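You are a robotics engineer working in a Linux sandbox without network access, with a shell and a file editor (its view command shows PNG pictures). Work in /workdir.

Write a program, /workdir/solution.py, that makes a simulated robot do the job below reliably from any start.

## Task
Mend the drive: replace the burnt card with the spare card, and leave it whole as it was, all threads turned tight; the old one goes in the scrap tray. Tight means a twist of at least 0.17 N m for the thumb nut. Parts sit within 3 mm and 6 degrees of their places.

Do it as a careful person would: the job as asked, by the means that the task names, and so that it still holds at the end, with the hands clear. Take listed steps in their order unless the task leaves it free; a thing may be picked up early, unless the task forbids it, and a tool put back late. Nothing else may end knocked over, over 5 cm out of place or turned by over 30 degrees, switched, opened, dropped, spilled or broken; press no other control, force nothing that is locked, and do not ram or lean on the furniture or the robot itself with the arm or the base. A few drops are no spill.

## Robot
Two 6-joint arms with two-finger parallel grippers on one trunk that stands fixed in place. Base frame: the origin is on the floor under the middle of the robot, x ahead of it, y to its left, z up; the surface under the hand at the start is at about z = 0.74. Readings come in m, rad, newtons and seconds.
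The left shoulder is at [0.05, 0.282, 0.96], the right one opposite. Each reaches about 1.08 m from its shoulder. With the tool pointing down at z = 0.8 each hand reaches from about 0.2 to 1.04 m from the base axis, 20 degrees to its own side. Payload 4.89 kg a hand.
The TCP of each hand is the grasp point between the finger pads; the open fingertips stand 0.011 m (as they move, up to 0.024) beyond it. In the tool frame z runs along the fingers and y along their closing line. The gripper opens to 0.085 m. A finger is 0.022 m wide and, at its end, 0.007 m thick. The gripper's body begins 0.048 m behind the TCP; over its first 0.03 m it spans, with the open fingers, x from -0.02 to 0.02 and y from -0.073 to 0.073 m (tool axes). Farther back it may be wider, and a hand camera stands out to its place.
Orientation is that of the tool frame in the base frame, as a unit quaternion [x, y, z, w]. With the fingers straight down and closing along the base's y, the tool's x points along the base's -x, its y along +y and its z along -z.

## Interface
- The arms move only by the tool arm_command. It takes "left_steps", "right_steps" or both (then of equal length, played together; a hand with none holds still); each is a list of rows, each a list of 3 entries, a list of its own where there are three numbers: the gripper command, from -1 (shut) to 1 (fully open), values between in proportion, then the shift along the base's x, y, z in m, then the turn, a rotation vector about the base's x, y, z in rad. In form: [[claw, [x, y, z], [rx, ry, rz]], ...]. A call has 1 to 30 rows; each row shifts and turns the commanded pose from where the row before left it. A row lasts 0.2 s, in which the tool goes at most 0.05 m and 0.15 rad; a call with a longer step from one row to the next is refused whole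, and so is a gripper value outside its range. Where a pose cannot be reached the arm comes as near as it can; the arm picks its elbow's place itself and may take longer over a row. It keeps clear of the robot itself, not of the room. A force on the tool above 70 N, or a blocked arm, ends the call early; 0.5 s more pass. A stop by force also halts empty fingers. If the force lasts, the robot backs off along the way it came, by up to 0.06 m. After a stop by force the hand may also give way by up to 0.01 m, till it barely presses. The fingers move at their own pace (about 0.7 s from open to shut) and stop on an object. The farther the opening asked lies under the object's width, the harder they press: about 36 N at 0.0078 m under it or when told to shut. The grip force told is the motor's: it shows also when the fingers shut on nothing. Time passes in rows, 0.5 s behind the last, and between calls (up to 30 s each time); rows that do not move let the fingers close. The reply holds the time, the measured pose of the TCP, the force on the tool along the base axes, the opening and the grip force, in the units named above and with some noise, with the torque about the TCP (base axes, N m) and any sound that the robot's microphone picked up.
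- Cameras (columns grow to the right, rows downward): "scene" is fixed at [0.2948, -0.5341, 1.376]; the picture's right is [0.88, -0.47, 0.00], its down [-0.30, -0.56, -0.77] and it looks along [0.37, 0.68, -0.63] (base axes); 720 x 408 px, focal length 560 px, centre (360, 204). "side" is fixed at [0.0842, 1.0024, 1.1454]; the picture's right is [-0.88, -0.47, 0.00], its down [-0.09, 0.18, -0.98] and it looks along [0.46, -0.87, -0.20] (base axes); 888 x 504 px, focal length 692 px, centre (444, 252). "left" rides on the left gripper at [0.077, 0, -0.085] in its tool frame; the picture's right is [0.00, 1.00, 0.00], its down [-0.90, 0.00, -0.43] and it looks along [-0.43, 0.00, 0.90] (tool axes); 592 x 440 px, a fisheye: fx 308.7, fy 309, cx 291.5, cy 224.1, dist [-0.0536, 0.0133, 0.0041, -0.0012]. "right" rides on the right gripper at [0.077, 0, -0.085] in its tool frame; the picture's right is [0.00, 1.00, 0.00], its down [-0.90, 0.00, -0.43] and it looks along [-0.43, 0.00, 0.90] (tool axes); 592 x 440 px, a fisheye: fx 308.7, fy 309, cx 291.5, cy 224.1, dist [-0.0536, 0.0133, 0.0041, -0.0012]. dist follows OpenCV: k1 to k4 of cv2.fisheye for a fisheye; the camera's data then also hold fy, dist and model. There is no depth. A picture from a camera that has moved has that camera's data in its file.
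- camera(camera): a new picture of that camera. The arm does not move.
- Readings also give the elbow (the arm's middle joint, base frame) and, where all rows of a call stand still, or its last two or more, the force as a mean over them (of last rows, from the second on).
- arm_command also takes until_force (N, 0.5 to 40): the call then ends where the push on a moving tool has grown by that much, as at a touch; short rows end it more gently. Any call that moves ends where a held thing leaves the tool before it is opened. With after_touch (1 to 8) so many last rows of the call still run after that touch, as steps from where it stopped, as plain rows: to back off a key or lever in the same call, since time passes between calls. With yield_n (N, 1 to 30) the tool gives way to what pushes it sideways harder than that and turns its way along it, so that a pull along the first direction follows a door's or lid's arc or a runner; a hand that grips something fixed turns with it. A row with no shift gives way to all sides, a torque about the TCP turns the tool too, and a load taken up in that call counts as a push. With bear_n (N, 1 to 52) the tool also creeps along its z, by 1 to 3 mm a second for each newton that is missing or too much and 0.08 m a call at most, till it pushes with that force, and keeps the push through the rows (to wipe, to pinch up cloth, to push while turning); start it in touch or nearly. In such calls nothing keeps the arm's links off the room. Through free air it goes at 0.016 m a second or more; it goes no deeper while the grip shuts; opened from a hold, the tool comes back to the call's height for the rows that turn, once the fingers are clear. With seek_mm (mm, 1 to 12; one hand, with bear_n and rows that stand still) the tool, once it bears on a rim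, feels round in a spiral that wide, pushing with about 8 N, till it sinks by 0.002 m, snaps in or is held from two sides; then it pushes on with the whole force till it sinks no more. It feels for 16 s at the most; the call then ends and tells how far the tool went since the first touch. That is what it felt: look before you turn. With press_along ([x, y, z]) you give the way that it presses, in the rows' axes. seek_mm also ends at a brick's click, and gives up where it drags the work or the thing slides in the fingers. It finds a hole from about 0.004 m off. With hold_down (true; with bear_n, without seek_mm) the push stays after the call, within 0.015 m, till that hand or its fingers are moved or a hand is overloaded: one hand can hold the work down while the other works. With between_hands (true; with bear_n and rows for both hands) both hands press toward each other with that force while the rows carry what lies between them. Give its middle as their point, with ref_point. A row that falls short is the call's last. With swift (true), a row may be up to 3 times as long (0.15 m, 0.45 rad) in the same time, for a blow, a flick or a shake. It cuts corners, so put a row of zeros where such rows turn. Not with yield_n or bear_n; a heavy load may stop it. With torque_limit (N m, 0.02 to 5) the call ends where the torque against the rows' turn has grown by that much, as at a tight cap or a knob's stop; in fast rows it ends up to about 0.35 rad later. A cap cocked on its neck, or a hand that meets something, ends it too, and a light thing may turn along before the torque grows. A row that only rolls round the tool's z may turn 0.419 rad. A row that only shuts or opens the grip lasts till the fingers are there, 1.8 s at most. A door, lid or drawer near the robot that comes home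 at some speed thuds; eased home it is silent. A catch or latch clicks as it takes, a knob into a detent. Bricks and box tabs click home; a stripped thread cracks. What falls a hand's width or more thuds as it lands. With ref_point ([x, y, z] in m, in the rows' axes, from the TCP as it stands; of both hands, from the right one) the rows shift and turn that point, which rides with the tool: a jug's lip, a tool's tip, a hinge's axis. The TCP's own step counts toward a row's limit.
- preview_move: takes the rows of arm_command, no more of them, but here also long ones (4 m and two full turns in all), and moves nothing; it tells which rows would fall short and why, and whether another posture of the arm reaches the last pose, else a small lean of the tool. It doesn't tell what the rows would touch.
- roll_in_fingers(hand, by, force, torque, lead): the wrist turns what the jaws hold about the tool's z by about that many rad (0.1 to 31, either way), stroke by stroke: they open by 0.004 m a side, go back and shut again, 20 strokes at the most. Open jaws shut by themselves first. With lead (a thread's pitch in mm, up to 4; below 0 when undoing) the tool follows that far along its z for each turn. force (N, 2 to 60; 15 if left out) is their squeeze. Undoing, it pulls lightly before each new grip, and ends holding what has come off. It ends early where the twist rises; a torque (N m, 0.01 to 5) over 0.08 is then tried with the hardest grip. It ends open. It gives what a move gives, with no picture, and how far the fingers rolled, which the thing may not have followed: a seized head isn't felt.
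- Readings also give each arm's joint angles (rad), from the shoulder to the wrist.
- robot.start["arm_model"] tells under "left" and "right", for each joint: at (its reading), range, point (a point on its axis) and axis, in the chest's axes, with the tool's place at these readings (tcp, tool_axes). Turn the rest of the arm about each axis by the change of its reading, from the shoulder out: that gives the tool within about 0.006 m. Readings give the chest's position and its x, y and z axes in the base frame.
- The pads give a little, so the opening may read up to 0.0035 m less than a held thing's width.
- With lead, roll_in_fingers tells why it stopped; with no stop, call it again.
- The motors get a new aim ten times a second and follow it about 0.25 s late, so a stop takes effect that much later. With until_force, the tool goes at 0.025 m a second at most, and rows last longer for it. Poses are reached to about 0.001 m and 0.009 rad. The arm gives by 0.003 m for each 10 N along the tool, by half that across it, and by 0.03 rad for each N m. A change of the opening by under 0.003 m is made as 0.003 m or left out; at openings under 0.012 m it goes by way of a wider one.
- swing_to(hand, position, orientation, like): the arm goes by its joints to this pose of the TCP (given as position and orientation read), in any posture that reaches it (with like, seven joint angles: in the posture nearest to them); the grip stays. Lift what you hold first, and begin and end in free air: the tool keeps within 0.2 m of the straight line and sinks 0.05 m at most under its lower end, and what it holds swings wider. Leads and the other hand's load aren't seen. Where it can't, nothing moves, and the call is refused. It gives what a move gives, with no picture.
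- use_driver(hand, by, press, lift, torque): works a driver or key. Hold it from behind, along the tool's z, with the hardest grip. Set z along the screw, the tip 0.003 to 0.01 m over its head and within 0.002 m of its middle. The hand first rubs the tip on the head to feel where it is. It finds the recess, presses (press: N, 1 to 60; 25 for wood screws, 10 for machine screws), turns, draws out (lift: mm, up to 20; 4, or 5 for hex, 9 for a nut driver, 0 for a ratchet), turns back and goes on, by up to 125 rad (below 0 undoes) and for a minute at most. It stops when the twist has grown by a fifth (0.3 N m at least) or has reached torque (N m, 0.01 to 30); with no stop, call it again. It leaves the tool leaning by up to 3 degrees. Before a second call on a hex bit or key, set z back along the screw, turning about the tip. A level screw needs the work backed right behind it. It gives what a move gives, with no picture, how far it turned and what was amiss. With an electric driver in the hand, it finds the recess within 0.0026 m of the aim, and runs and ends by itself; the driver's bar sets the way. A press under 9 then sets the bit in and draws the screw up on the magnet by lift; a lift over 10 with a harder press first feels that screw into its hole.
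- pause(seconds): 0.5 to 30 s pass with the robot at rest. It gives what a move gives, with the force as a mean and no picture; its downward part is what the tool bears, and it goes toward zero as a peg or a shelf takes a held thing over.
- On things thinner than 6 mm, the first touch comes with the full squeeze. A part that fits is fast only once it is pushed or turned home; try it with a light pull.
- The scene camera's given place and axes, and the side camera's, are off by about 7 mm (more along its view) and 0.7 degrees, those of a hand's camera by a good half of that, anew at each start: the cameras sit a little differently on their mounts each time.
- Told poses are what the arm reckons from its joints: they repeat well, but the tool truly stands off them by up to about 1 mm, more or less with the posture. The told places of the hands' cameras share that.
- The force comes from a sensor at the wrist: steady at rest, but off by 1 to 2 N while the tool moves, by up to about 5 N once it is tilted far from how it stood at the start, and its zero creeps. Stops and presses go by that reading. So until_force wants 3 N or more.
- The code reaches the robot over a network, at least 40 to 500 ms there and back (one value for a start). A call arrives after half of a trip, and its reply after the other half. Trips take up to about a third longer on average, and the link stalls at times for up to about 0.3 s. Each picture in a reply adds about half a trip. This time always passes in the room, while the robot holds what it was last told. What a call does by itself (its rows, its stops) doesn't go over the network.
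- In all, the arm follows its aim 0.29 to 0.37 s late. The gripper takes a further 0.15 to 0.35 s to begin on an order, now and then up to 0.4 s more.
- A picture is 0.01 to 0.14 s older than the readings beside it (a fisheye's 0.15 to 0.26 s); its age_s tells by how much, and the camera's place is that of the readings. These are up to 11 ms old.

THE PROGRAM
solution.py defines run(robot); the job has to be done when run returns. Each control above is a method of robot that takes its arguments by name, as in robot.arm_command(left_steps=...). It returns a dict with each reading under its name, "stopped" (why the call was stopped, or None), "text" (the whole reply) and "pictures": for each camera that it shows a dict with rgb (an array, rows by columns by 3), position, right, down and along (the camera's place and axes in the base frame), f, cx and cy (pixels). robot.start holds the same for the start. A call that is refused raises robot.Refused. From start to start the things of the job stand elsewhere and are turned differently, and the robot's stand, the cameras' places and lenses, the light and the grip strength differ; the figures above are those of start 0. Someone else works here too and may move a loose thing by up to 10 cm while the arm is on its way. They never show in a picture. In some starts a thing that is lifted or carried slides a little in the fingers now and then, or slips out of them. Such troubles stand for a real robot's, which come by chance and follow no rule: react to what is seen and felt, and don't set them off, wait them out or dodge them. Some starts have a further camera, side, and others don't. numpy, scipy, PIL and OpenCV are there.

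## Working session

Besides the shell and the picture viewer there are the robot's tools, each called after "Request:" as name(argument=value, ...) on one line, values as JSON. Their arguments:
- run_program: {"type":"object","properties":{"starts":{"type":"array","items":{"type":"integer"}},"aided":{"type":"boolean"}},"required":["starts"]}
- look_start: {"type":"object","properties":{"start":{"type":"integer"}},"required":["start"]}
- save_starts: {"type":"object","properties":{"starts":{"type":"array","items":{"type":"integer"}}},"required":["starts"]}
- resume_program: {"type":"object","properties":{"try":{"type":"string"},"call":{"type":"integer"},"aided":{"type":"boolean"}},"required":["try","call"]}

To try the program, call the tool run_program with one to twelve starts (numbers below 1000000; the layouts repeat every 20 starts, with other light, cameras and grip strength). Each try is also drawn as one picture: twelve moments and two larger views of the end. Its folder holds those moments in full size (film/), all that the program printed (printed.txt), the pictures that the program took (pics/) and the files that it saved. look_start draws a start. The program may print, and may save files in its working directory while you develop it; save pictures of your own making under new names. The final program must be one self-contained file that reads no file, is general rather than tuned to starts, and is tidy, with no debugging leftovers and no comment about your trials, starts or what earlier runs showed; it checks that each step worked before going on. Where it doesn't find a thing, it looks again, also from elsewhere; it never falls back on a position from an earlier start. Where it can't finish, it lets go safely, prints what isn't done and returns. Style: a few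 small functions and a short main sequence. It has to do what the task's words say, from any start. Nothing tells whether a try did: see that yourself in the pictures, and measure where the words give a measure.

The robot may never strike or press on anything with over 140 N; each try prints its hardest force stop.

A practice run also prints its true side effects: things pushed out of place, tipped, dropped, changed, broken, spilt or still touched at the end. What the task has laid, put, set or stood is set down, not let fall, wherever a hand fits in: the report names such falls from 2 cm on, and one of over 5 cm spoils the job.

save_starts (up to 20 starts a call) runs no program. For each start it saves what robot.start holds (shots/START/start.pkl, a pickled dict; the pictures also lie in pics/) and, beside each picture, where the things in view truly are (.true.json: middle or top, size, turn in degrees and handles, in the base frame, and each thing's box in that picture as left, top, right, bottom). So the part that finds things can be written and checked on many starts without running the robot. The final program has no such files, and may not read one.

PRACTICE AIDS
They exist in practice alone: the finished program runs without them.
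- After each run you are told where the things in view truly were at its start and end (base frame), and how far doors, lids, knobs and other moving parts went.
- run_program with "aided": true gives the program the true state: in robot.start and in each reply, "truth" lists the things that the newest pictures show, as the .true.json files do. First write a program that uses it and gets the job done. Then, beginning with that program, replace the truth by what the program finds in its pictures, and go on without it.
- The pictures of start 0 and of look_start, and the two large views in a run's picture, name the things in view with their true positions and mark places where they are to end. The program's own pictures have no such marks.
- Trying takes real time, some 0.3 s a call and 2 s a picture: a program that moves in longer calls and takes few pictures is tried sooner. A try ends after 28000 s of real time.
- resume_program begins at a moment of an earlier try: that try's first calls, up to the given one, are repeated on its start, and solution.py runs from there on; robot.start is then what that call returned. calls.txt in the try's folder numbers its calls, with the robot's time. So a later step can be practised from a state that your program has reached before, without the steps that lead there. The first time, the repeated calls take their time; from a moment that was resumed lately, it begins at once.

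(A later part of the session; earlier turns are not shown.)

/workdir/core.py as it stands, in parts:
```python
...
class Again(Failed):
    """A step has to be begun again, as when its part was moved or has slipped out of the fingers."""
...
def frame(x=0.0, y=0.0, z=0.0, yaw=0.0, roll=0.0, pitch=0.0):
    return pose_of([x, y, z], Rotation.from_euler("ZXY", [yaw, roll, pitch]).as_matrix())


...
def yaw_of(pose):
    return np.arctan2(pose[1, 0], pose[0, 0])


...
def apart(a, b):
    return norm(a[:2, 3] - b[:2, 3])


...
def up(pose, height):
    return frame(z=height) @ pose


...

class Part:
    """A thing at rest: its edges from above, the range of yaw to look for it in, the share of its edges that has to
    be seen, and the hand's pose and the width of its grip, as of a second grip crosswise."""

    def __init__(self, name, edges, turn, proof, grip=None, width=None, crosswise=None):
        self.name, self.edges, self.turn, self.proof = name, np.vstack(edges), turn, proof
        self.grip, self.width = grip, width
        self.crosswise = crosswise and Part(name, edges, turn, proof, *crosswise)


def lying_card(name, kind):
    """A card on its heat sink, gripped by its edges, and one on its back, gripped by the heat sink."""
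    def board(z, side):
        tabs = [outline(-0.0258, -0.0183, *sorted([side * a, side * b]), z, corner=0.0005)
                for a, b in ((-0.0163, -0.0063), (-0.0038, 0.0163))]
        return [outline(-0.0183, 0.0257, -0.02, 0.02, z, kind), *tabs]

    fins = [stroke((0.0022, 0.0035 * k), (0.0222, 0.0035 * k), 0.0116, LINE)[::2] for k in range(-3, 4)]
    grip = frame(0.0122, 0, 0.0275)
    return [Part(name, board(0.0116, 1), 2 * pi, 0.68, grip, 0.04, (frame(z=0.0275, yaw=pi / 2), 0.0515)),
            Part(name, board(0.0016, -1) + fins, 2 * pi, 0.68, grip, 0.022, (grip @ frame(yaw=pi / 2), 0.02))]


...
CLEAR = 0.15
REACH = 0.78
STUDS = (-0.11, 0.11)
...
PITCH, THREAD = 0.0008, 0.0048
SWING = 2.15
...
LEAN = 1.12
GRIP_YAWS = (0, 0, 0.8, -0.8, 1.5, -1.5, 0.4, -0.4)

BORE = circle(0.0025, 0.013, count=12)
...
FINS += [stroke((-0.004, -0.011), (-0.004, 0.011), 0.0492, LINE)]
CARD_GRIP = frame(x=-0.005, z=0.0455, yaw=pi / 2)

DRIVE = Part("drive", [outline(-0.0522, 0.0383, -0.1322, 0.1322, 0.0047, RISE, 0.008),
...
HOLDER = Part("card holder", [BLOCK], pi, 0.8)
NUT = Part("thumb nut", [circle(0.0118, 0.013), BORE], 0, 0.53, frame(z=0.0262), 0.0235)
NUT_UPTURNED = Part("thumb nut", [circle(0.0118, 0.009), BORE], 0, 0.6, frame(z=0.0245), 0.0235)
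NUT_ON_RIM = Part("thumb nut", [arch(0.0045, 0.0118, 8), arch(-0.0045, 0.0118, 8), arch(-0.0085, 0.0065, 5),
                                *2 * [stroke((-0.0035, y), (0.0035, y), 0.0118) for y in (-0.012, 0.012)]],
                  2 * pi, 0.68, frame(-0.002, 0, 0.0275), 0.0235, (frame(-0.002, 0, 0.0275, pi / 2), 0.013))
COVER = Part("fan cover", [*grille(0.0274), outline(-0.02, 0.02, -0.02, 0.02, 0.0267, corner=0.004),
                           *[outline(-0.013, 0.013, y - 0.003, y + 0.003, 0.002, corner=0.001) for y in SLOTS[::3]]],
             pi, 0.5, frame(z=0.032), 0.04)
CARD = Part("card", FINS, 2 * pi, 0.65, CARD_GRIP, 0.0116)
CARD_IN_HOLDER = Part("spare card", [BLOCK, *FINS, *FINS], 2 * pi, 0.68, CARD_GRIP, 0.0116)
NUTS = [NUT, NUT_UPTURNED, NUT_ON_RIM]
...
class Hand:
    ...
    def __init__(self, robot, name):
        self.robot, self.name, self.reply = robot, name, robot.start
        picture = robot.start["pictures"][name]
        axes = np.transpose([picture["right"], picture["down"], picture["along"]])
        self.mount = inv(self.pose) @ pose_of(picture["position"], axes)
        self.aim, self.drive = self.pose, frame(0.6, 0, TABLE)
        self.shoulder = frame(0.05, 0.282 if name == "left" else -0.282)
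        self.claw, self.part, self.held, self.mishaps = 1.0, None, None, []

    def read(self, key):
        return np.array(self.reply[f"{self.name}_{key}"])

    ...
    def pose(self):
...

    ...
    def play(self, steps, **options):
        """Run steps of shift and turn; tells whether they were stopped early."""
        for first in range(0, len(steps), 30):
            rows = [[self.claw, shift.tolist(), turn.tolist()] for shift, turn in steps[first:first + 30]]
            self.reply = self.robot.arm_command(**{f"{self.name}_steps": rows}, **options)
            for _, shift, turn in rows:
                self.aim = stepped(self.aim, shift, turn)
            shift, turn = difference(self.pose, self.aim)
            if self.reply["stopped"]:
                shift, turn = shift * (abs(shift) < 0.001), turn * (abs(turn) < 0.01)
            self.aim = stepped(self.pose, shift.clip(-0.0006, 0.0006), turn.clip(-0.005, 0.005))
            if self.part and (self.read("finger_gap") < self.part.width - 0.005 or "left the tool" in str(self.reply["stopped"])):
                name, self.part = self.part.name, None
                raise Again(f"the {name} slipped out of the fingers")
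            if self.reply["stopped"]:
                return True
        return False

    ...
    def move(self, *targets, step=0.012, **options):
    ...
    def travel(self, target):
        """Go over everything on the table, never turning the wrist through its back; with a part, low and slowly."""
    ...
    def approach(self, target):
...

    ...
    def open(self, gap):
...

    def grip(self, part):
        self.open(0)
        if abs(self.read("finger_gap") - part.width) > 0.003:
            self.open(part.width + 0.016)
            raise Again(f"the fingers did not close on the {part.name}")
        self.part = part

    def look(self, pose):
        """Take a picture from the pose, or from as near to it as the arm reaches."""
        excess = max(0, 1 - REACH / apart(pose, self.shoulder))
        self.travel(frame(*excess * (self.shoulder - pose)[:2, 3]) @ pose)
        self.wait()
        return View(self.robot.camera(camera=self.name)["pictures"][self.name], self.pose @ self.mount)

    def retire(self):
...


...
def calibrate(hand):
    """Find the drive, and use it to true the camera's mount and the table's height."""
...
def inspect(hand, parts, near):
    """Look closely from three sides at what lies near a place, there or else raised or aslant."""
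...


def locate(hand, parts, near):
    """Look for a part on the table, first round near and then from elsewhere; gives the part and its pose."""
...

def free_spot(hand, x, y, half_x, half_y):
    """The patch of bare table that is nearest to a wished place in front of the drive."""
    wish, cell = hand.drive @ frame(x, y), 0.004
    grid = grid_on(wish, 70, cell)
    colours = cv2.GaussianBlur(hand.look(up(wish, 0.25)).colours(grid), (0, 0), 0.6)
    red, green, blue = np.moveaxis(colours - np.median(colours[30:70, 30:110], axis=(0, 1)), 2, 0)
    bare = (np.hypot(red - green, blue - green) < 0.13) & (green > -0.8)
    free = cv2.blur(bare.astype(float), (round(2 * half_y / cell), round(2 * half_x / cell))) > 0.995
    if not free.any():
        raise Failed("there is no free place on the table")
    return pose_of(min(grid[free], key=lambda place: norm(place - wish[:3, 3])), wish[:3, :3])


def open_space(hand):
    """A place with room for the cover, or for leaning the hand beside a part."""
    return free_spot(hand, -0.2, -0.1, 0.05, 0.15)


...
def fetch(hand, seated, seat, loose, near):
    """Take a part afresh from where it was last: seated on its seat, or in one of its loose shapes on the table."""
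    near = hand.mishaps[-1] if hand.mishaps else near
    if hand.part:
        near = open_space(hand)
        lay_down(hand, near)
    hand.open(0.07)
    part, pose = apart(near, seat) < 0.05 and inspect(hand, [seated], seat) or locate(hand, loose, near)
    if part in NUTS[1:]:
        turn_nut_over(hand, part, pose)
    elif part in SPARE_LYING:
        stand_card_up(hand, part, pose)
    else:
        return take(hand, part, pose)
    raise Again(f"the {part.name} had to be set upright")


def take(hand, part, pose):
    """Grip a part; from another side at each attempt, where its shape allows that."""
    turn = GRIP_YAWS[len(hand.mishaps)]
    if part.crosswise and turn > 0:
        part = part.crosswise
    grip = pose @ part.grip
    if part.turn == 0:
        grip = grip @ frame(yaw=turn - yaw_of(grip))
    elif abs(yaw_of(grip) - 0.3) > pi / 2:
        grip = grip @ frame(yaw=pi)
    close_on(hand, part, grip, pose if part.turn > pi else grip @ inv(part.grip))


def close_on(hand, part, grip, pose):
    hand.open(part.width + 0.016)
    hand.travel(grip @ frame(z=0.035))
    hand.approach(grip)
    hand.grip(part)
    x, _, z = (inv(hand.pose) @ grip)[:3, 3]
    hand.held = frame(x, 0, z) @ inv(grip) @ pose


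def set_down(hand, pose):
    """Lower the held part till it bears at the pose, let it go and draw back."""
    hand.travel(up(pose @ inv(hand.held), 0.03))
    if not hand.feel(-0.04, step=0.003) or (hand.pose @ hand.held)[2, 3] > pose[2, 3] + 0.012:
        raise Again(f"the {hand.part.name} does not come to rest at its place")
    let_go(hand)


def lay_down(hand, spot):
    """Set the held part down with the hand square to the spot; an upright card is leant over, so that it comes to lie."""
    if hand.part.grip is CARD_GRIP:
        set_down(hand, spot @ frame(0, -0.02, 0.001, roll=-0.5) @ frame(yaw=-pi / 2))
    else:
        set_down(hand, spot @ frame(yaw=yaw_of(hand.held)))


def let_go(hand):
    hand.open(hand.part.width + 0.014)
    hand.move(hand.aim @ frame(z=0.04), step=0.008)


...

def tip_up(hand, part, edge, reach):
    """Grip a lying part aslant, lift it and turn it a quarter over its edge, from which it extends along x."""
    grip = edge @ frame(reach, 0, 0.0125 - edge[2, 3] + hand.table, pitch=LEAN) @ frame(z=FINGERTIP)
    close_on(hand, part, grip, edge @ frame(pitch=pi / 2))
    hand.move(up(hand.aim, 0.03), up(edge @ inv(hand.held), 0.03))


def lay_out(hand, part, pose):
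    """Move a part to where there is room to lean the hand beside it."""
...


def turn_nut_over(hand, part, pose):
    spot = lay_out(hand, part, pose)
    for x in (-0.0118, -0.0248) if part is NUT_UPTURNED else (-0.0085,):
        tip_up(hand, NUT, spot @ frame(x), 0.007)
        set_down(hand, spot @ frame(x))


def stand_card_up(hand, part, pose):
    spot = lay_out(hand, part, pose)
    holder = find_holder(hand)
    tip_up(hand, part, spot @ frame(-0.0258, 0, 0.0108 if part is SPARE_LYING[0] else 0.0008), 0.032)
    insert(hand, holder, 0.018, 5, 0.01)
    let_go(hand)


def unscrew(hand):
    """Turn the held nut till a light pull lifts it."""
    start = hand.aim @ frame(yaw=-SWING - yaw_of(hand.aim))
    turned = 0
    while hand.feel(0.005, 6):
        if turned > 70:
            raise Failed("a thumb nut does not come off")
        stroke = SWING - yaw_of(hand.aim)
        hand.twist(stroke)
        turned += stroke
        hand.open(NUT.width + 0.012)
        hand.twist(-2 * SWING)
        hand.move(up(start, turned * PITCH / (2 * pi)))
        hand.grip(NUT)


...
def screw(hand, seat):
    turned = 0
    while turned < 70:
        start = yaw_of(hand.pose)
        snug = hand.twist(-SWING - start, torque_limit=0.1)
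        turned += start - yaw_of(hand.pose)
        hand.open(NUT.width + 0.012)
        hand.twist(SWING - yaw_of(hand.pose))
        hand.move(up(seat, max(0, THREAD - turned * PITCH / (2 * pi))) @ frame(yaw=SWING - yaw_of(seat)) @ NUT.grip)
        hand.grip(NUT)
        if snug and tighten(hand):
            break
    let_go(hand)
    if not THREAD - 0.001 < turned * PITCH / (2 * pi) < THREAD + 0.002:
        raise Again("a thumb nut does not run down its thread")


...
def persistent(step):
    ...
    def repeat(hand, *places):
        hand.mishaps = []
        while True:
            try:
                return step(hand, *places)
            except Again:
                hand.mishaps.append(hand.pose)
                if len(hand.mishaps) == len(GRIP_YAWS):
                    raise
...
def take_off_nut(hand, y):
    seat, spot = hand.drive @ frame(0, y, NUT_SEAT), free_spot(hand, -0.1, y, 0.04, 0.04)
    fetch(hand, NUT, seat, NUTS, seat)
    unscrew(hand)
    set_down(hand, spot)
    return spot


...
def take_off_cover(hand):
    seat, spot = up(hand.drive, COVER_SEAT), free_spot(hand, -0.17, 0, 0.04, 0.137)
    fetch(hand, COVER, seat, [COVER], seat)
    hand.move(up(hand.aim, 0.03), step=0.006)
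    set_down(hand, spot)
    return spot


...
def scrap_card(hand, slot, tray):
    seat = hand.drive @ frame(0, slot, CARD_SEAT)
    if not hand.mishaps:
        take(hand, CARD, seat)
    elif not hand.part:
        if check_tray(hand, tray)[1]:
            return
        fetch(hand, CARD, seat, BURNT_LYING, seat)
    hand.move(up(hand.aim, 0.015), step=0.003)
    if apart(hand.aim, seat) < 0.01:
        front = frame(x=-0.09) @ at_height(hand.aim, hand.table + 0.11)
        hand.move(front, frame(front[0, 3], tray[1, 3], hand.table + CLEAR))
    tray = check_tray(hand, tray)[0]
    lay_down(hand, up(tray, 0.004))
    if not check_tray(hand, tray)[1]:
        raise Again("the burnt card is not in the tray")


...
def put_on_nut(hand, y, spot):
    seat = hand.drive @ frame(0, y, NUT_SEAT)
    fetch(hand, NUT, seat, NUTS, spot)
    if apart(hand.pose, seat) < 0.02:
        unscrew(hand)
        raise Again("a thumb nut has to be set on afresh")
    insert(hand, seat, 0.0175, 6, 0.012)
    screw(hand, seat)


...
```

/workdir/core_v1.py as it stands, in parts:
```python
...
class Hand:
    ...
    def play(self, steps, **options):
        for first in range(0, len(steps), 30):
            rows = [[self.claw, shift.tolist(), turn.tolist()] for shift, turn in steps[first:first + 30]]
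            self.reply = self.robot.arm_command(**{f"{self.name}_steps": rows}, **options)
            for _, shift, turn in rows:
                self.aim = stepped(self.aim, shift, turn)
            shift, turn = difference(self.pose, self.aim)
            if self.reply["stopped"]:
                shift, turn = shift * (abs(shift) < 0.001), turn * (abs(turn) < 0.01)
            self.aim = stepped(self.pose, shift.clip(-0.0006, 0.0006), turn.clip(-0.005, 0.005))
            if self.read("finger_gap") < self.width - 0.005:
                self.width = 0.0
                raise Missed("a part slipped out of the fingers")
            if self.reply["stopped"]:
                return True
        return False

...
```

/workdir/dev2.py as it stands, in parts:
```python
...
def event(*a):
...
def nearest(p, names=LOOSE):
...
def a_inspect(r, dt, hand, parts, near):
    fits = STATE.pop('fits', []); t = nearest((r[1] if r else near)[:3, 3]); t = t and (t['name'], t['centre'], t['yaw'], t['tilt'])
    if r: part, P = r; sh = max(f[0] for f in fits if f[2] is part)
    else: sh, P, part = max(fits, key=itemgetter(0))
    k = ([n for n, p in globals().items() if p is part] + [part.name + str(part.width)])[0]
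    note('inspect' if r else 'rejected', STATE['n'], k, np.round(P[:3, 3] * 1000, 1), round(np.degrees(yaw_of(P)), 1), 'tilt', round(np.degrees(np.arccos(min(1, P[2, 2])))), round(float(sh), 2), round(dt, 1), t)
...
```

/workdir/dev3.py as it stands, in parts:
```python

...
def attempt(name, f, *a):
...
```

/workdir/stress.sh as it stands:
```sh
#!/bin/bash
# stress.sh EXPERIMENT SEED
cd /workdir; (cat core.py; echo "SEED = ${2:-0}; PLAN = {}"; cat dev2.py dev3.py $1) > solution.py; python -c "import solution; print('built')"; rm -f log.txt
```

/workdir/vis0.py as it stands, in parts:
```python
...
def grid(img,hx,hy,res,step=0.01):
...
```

```bash
cd /workdir; python - <<'E'
s=open('core.py').read()
def rep(a,b,n=1):
    global s
    assert s.count(a)==n,(s.count(a),a)
    s=s.replace(a,b)
a=s.index("class Part:"); b=s.index("def lying_card")
s=s[:a]+'''class Part:
    """A thing at rest: its edges from above, the range of yaw to look for it in, the share of its edges that has to
    be seen, and its grips, each a pose of the hand and a width."""

    def __init__(self, name, edges, turn, proof, *grips):
        self.name, self.edges, self.turn, self.proof, self.grips = name, np.vstack(edges), turn, proof, grips


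'''+s[b:]
rep('''    grip = frame(0.0122, 0, 0.0275)
    return [Part(name, board(0.0116, 1), 2 * pi, 0.68, grip, 0.04, (frame(z=0.0275, yaw=pi / 2), 0.0515)),
            Part(name, board(0.0016, -1) + fins, 2 * pi, 0.68, grip, 0.022, (grip @ frame(yaw=pi / 2), 0.02))]
''','''    grip, crosswise = frame(0.0122, 0, 0.0275), frame(0.0122, 0, 0.0275, pi / 2)
    return [Part(name, board(0.0116, 1), 2 * pi, 0.68, (grip, 0.04), (frame(x=-0.0122) @ crosswise, 0.0515)),
            Part(name, board(0.0016, -1) + fins, 2 * pi, 0.68, (grip, 0.022), (crosswise, 0.02))]
''')
rep("GRIP_YAWS = (0, 0, 0.8, -0.8, 1.5, -1.5, 0.4, -0.4)\n","ATTEMPTS = 12\n")
rep("CARD_GRIP = frame(x=-0.005, z=0.0455, yaw=pi / 2)\n","CARD_GRIP = frame(x=-0.005, z=0.0455, yaw=pi / 2), 0.0116\nNUT_HOLD, NUT_WIDTH, NUT_SIDES = 0.0262, 0.0235, (0, 1.5, 0.8, -0.8, 0.4, -0.4)\n")
rep("0, 0.53, frame(z=0.0262), 0.0235)","0, 0.53,\n           *[(frame(z=NUT_HOLD, yaw=yaw), NUT_WIDTH) for yaw in NUT_SIDES])")
rep("0, 0.6, frame(z=0.0245), 0.0235)","0, 0.6,\n                    *[(frame(z=0.0245, yaw=yaw), NUT_WIDTH) for yaw in NUT_SIDES])")
rep('''                  2 * pi, 0.68, frame(-0.002, 0, 0.0275), 0.0235, (frame(-0.002, 0, 0.0275, pi / 2), 0.013))''',
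    '''                  2 * pi, 0.68, *[(frame(-0.002, y, 0.031, pi / 2), 0.013) for y in (0.007, -0.007)],
                  *[(frame(x, 0, 0.03), NUT_WIDTH) for x in (0.007, -0.007)])''')
rep("pi, 0.5, frame(z=0.032), 0.04)","pi, 0.5, (frame(z=0.032), 0.04))")
rep("CARD_GRIP, 0.0116)","CARD_GRIP)",2)
rep("self.claw, self.part, self.held, self.mishaps = 1.0, None, None, []","self.claw, self.part, self.width, self.held = 1.0, None, None, None\n        self.mishaps, self.misses = [], 0")
rep("< self.part.width - 0.005","< self.width - 0.005")
rep('''    def grip(self, part):
        self.open(0)
        if abs(self.read("finger_gap") - part.width) > 0.003:
            self.open(part.width + 0.016)
            raise Again(f"the fingers did not close on the {part.name}")
        self.part = part
''','''    def grip(self, part, width):
        self.open(0)
        if abs(self.read("finger_gap") - width) > 0.003:
            self.open(width + 0.016)
            raise Again(f"the fingers did not close on the {part.name}")
        self.part, self.width, self.misses = part, width, 0
''')
rep('''        excess = max(0, 1 - REACH / apart(pose, self.shoulder))
''','''        reach = apart(pose, self.shoulder)
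        excess = 1 - np.clip(reach, *REACH) / reach
''')
rep("REACH = 0.78","REACH = (0.3, 0.78)")
rep("def free_spot(hand, x, y, half_x, half_y):","def free_spot(hand, x, y, half_x, half_y, least_x=0.3):")
rep("    free = cv2.blur(bare.astype(float), (round(2 * half_y / cell), round(2 * half_x / cell))) > 0.995\n","    free = cv2.blur(bare.astype(float), (round(2 * half_y / cell), round(2 * half_x / cell))) > 0.995\n    free &= grid[..., 0] > least_x\n")
rep("-0.2, -0.1, 0.05, 0.15)","-0.2, -0.1, 0.05, 0.15, 0.38)")
rep("inspect(hand, [seated], seat)","inspect(hand, seated, seat)")
a=s.index("def take(hand"); b=s.index("def set_down")
s=s[:a]+'''def take(hand, part, pose):
    """Grip a part, after each miss in another way."""
    hold, width = part.grips[hand.misses % len(part.grips)]
    hand.misses += 1
    grip = pose @ hold
    if abs(yaw_of(grip) - 0.3) > pi / 2:
        grip = grip @ frame(yaw=pi)
    close_on(hand, part, width, grip, pose if part.turn > pi else grip @ frame(z=-hold[2, 3]))


def close_on(hand, part, width, grip, pose):
    hand.open(width + 0.016)
    hand.travel(grip @ frame(z=0.035))
    hand.approach(grip)
    hand.grip(part, width)
    x, _, z = (inv(hand.pose) @ grip)[:3, 3]
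    hand.held = frame(x, 0, z) @ inv(grip) @ pose


'''+s[b:]
rep("hand.part.grip is CARD_GRIP","hand.part.grips[0] is CARD_GRIP")
rep("hand.open(hand.part.width + 0.014)","hand.open(hand.width + 0.014)")
rep("def tip_up(hand, part, edge, reach):","def tip_up(hand, part, width, edge, reach):")
rep("close_on(hand, part, grip, edge @","close_on(hand, part, width, grip, edge @")
rep('''    take(hand, part, pose)
    set_down(hand, spot)
    return spot
''','''    take(hand, part, pose)
    if abs(yaw_of(spot @ inv(hand.held))) > SWING:
        spot = spot @ frame(yaw=pi)
    set_down(hand, spot)
    return spot
''')
rep("tip_up(hand, NUT, spot","tip_up(hand, NUT, NUT_WIDTH, spot")
rep("tip_up(hand, part, spot","tip_up(hand, part, part.grips[0][1], spot")
rep("NUT.width","NUT_WIDTH",2)
rep("hand.grip(NUT)","hand.grip(NUT, NUT_WIDTH)",2)
rep("        hand.move(up(seat, max(0, THREAD - turned * PITCH / (2 * pi))) @ frame(yaw=SWING - yaw_of(seat)) @ NUT.grip)","        hand.move(seat @ frame(z=NUT_HOLD + max(0, THREAD - turned * PITCH / (2 * pi)), yaw=SWING - yaw_of(seat)))")
rep("len(hand.mishaps) == len(GRIP_YAWS)","len(hand.mishaps) == ATTEMPTS")
rep("fetch(hand, NUT, seat,","fetch(hand, [NUT, NUT_ON_RIM], seat,",2)
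rep("fetch(hand, COVER, seat,","fetch(hand, [COVER], seat,",2)
rep("fetch(hand, CARD, seat,","fetch(hand, [CARD], seat,",2)
rep("    if apart(hand.pose, seat) < 0.02:\n        unscrew","    if hand.pose[2, 3] > seat[2, 3]:\n        unscrew")
open('core.py','w').write(s)
d=open('dev2.py').read()
d=d.replace("excess = max(0, 1 - REACH / apart(pose, self.shoulder))","excess = 1 - np.clip(apart(pose, self.shoulder), *REACH) / apart(pose, self.shoulder)").replace("str(part.width)","str(part.grips[0][1])").replace("hand.part.width","hand.width")
open('dev2.py','w').write(d)
E
grep -n "\.width\|\.grip\b" core.py | cut -c1-140
cat > e_rim.py <<'E'
def stage(hand, rng, y):
    """stand the parked nut on its rim against something, then put it on its stud"""
    spot = lay_out(hand, *locate(hand, NUTS, hand.drive @ frame(-0.1, y)))
    tip_up(hand, NUT, NUT_WIDTH, spot @ frame(-0.0118), 0.007); set_down(hand, spot @ frame(-0.0118))
    rim = spot @ frame(-0.0118 - 0.0085, yaw=pi)
    grip = rim @ frame(-0.002, 0.007, 0.031, pi / 2)
    if abs(yaw_of(grip)) > pi / 2: grip = grip @ frame(yaw=pi)
    close_on(hand, NUT_ON_RIM, 0.013, grip, rim)
    kind = rng.choice(['plate', 'plate', 'holder', 'tray', 'free'])
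    if kind == 'plate': wall, d = hand.drive @ frame(-0.0522, rng.uniform(-0.12, 0.12), 0, pi), 0.0105
    elif kind == 'free': wall, d = hand.drive @ frame(-0.13, rng.uniform(-0.05, 0.15), 0, rng.uniform(2, 4)), 0.0
    else:
        t = nearest(np.zeros(3), ({'holder': 'card holder', 'tray': 'scrap tray'}[kind],)) or nearest(np.zeros(3), ('card holder', 'scrap tray'))
        half = (0.03, 0.022) if t['name'] == 'card holder' else (0.056, 0.046)
        sides = [frame(*t['centre'][:2], hand.table, np.radians(t['yaw']) + k * pi / 2) @ frame(half[k % 2]) for k in range(4)]
        wall, d = min(sides, key=lambda w: w[0, 0]), 0.0135
    opts = [wall @ frame(d, 0, 0, s * pi / 2) for s in (1, -1)]
    target = max(opts, key=lambda p: (inv(wall) @ p @ inv(hand.held))[0, 3])
    if abs(yaw_of(target @ inv(hand.held))) > 2.2: target = opts[0] if target is opts[1] else opts[1]; target = wall @ frame(0.007) @ inv(wall) @ target
    set_down(hand, target); event('DROP staged 0', kind)
    return target
def experiment(left, right, plan, rng):
    left.retire(); calibrate(right); hand = right
    take_off_nut(hand, STUDS[0])
    for k in range(3):
        hand.look(hand.drive @ frame(-0.06, 0, 0.3))
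        ok, target = attempt('stage', stage, hand, rng, STUDS[0])
        if not ok: return
        ok, _ = attempt('shuttle', shuttle, hand, STUDS[0], target @ frame(z=0), )
        if not ok: return
E
python - <<'E'
d=open('/workdir/dev3.py').read()
d=d.replace("""    fetch(hand, NUT, seat, NUTS, spot)
    unscrew(hand)
    hand.travel(up(seat @ inv(hand.held), 0.0265))
    spot = spot
    set_down(hand, spot)""","""    fetch(hand, [NUT, NUT_ON_RIM], seat, NUTS, spot)
    set_down(hand, free_spot(hand, -0.1, y, 0.04, 0.04))""")
open('/workdir/dev3.py','w').write(d)
E
./stress.sh e_rim.py 3
```

```text
277:        self.claw, self.part, self.width, self.held = 1.0, None, None, None
302:            if self.part and (self.read("finger_gap") < self.width - 0.005 or "left the tool" in str(self.reply["stopped"])):
358:        self.part, self.width, self.misses = part, width, 0
517:    hand.grip(part, width)
539:    hand.open(hand.width + 0.014)
602:        hand.grip(NUT, NUT_WIDTH)
623:        hand.grip(NUT, NUT_WIDTH)
built
```

Request:
run_program(starts=[69,77,62,75,63,70], aided=true)

```text
start 69: the program ran to its end; ended at 275 s after 149 calls; force stops 0; side effects: none; picture: runs/031_start69/film.png
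truly, at the start (base frame, m): fan cover middle [0.559, -0.05, 0.82], turned -90.0 degrees; red card middle [0.554, 0.019, 0.78], turned -90.0 degrees; red card middle [0.554, -0.027, 0.78], turned -90.0 degrees; red card middle [0.554, -0.073, 0.78], turned -90.0 degrees; spare card middle [0.423, -0.173, 0.77], turned -98.0 degrees; thumb nut middle [0.559, 0.06, 0.82], turned -90.0 degrees; thumb nut middle [0.559, -0.16, 0.82], turned -90.0 degrees; burnt card middle [0.554, -0.119, 0.78], turned -90.0 degrees; scrap tray top [0.544, 0.18, 0.744], turned -90.0 degrees; scrap tray middle [0.544, 0.18, 0.754], turned -90.0 degrees; leaflet middle [0.784, -0.022, 0.873], turned -107.0 degrees; card holder middle [0.428, -0.174, 0.751], turned -98.0 degrees
truly, at the end (base frame, m): fan cover middle [0.559, -0.05, 0.82], turned -90.0 degrees; red card middle [0.554, 0.019, 0.78], turned -90.0 degrees; red card middle [0.554, -0.027, 0.78], turned -90.0 degrees; red card middle [0.554, -0.073, 0.78], turned -90.0 degrees; spare card middle [0.423, -0.173, 0.77], turned -98.0 degrees; thumb nut middle [0.559, 0.06, 0.82], turned -90.0 degrees; thumb nut middle [0.46, -0.014, 0.746], turned -139.0 degrees; burnt card middle [0.554, -0.119, 0.78], turned -90.0 degrees; scrap tray top [0.544, 0.18, 0.744], turned -90.0 degrees; scrap tray middle [0.544, 0.18, 0.754], turned -90.0 degrees; card holder middle [0.428, -0.174, 0.751], turned -98.0 degrees
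stage:FAILED the fingers did not close on the thumb nut

start 77: the program ran to its end; ended at 279 s after 159 calls; force stops 0; side effects: none; picture: runs/031_start77/film.png
truly, at the start (base frame, m): fan cover middle [0.609, 0.05, 0.82], turned -90.0 degrees; red card middle [0.604, 0.119, 0.78], turned -90.0 degrees; red card middle [0.604, 0.073, 0.78], turned -90.0 degrees; red card middle [0.604, 0.027, 0.78], turned -90.0 degrees; spare card middle [0.448, -0.029, 0.77], turned -120.0 degrees; thumb nut middle [0.609, 0.16, 0.82], turned -90.0 degrees; thumb nut middle [0.609, -0.06, 0.82], turned -90.0 degrees; burnt card middle [0.604, -0.019, 0.78], turned -90.0 degrees; scrap tray top [0.614, 0.252, 0.744], turned -158.0 degrees; scrap tray middle [0.614, 0.252, 0.754], turned -158.0 degrees; card holder middle [0.453, -0.032, 0.751], turned -120.0 degrees
truly, at the end (base frame, m): fan cover middle [0.609, 0.05, 0.82], turned -90.0 degrees; red card middle [0.604, 0.119, 0.78], turned -90.0 degrees; red card middle [0.604, 0.073, 0.78], turned -90.0 degrees; red card middle [0.604, 0.027, 0.78], turned -90.0 degrees; spare card middle [0.448, -0.029, 0.77], turned -120.0 degrees; thumb nut middle [0.609, 0.16, 0.82], turned -90.0 degrees; thumb nut middle [0.376, -0.21, 0.746], turned 118.0 degrees; burnt card middle [0.604, -0.019, 0.78], turned -90.0 degrees; scrap tray top [0.614, 0.252, 0.744], turned -158.0 degrees; scrap tray middle [0.614, 0.252, 0.754], turned -158.0 degrees
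stage:FAILED the thumb nut slipped out of the fingers

start 62: the program ran to its end; ended at 316 s after 174 calls; force stops 0; side effects: none; picture: runs/031_start62/film.png
truly, at the start (base frame, m): fan cover middle [0.709, 0.0, 0.82], turned -90.0 degrees; red card middle [0.704, 0.069, 0.78], turned -90.0 degrees; red card middle [0.704, 0.023, 0.78], turned -90.0 degrees; red card middle [0.704, -0.023, 0.78], turned -90.0 degrees; spare card middle [0.605, -0.144, 0.77], turned -91.0 degrees; thumb nut middle [0.709, 0.11, 0.82], turned -90.0 degrees; thumb nut middle [0.709, -0.11, 0.82], turned -90.0 degrees; burnt card middle [0.704, -0.069, 0.78], turned -90.0 degrees; scrap tray top [0.694, 0.23, 0.744], turned -90.0 degrees; card holder middle [0.61, -0.144, 0.751], turned -91.0 degrees; leaflet middle [0.888, -0.046, 0.873], turned -89.0 degrees; scrap tray middle [0.694, 0.23, 0.754], turned -90.0 degrees
truly, at the end (base frame, m): fan cover middle [0.709, 0.0, 0.82], turned -90.0 degrees; red card middle [0.704, 0.069, 0.78], turned -90.0 degrees; red card middle [0.704, 0.023, 0.78], turned -90.0 degrees; red card middle [0.704, -0.023, 0.78], turned -90.0 degrees; spare card middle [0.607, -0.143, 0.77], turned -91.0 degrees; thumb nut middle [0.709, 0.11, 0.82], turned -90.0 degrees; thumb nut middle [0.39, -0.155, 0.752], turned 5.0 degrees; burnt card middle [0.704, -0.069, 0.78], turned -90.0 degrees; scrap tray top [0.694, 0.23, 0.744], turned -90.0 degrees; scrap tray middle [0.694, 0.23, 0.754], turned -90.0 degrees
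stage:FAILED the thumb nut does not come to rest at its place

start 75: the program ran to its end; ended at 576 s after 275 calls; force stops 0; side effects: none; picture: runs/031_start75/film.png
truly, at the start (base frame, m): fan cover middle [0.609, -0.1, 0.82], turned -90.0 degrees; red card middle [0.604, -0.031, 0.78], turned -90.0 degrees; red card middle [0.604, -0.077, 0.78], turned -90.0 degrees; red card middle [0.604, -0.123, 0.78], turned -90.0 degrees; spare card middle [0.645, -0.332, 0.77], turned -127.0 degrees; thumb nut middle [0.609, 0.01, 0.82], turned -90.0 degrees; thumb nut middle [0.609, -0.21, 0.82], turned -90.0 degrees; burnt card middle [0.604, -0.169, 0.78], turned -90.0 degrees; scrap tray top [0.594, 0.13, 0.744], turned -90.0 degrees; scrap tray middle [0.594, 0.13, 0.754], turned -90.0 degrees; card holder middle [0.649, -0.336, 0.751], turned -127.0 degrees; leaflet middle [0.842, 0.007, 0.873], turned -87.0 degrees
truly, at the end (base frame, m): fan cover middle [0.609, -0.1, 0.82], turned -90.0 degrees; red card middle [0.604, -0.031, 0.78], turned -90.0 degrees; red card middle [0.604, -0.077, 0.78], turned -90.0 degrees; red card middle [0.604, -0.123, 0.78], turned -90.0 degrees; spare card middle [0.645, -0.333, 0.77], turned -127.0 degrees; thumb nut middle [0.609, 0.01, 0.82], turned -90.0 degrees; thumb nut middle [0.622, -0.318, 0.752], turned 143.0 degrees; burnt card middle [0.604, -0.169, 0.78], turned -90.0 degrees; scrap tray top [0.594, 0.13, 0.744], turned -90.0 degrees; card holder middle [0.65, -0.336, 0.751], turned -127.0 degrees
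stage:ok shuttle:FAILED the thumb nut is not found

start 63: the program ran to its end; ended at 1120 s after 512 calls; force stops 0; side effects: none; picture: runs/031_start63/film.png
truly, at the start (base frame, m): fan cover middle [0.659, 0.05, 0.82], turned -90.0 degrees; red card middle [0.654, 0.119, 0.78], turned -90.0 degrees; red card middle [0.654, 0.073, 0.78], turned -90.0 degrees; red card middle [0.654, 0.027, 0.78], turned -90.0 degrees; spare card middle [0.541, -0.106, 0.77], turned -59.0 degrees; thumb nut middle [0.659, 0.16, 0.82], turned -90.0 degrees; thumb nut middle [0.659, -0.06, 0.82], turned -90.0 degrees; burnt card middle [0.654, -0.019, 0.78], turned -90.0 degrees; scrap tray top [0.677, 0.248, 0.744], turned 88.0 degrees; scrap tray middle [0.677, 0.248, 0.754], turned 88.0 degrees; card holder middle [0.546, -0.103, 0.751], turned -59.0 degrees; leaflet middle [0.881, -0.026, 0.873], turned -89.0 degrees
truly, at the end (base frame, m): fan cover middle [0.659, 0.05, 0.82], turned -90.0 degrees; red card middle [0.654, 0.119, 0.78], turned -90.0 degrees; red card middle [0.654, 0.073, 0.78], turned -90.0 degrees; red card middle [0.654, 0.027, 0.78], turned -90.0 degrees; spare card middle [0.541, -0.106, 0.77], turned -59.0 degrees; thumb nut middle [0.659, 0.16, 0.82], turned -90.0 degrees; thumb nut middle [0.517, -0.123, 0.752], turned 31.0 degrees; burnt card middle [0.654, -0.019, 0.78], turned -90.0 degrees; scrap tray top [0.677, 0.248, 0.744], turned 88.0 degrees; scrap tray middle [0.677, 0.248, 0.754], turned 88.0 degrees
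stage:ok shuttle:ok stage:ok shuttle:FAILED the thumb nut is not found

start 70: the program ran to its end; ended at 1001 s after 479 calls; force stops 0; side effects: none; picture: runs/031_start70/film.png
truly, at the start (base frame, m): fan cover middle [0.609, -0.05, 0.82], turned -90.0 degrees; red card middle [0.604, 0.019, 0.78], turned -90.0 degrees; red card middle [0.604, -0.027, 0.78], turned -90.0 degrees; red card middle [0.604, -0.073, 0.78], turned -90.0 degrees; spare card middle [0.453, -0.271, 0.77], turned -111.0 degrees; thumb nut middle [0.609, 0.06, 0.82], turned -90.0 degrees; thumb nut middle [0.609, -0.16, 0.82], turned -90.0 degrees; burnt card middle [0.604, -0.119, 0.78], turned -90.0 degrees; scrap tray top [0.65, 0.138, 0.744], turned -15.0 degrees; card holder middle [0.458, -0.273, 0.751], turned -111.0 degrees; scrap tray middle [0.65, 0.138, 0.754], turned -15.0 degrees; leaflet middle [0.893, -0.142, 0.873], turned -82.0 degrees
truly, at the end (base frame, m): fan cover middle [0.609, -0.05, 0.82], turned -90.0 degrees; red card middle [0.604, 0.019, 0.78], turned -90.0 degrees; red card middle [0.604, -0.027, 0.78], turned -90.0 degrees; red card middle [0.604, -0.073, 0.78], turned -90.0 degrees; spare card middle [0.457, -0.273, 0.77], turned -111.0 degrees; thumb nut middle [0.609, 0.06, 0.82], turned -90.0 degrees; thumb nut middle [0.42, -0.178, 0.746], turned 168.0 degrees; burnt card middle [0.604, -0.119, 0.78], turned -90.0 degrees; scrap tray top [0.65, 0.138, 0.744], turned -15.0 degrees; card holder middle [0.462, -0.275, 0.751], turned -111.0 degrees
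stage:ok shuttle:ok stage:ok shuttle:ok stage:FAILED the thumb nut slipped out of the fingers
```

```bash
cd /workdir && ls && wc -l core.py && ls runs | tail -30
```

```text
build.sh
core.py
core_v1.py
core_v2.py
dev1.py
dev2.py
dev3.py
e_all.py
e_rim.py
exp.py
lib0.py
m.png
m1.png
m2.png
mont.py
mounts.pkl
pics
res.sh
runs
shots
show.py
sol_keep.py
solution.py
start0
stress.sh
summ.py
t1.py
t2.py
t3.py
t4.py
t5.py
t6.py
t7.py
t8.py
t9.py
u1.py
u2.py
u3.py
u4.py
u5.py
u6.py
u7.py
u8.py
u9.py
v1.py
v2.py
v3.py
v4.py
vis.py
vis0.py
w1.py
w2.py
w3.py
w4.py
w5.py
w6.py
763 core.py
028_start62
028_start64
028_start66
028_start68
028_start69
028_start70
028_start72
028_start73
028_start75
028_start77
028_start79
029_start16
030_start61
030_start63
030_start65
030_start67
030_start69
030_start71
030_start73
030_start74
030_start76
030_start77
030_start78
030_start80
031_start62
031_start63
031_start69
031_start70
031_start75
031_start77
```

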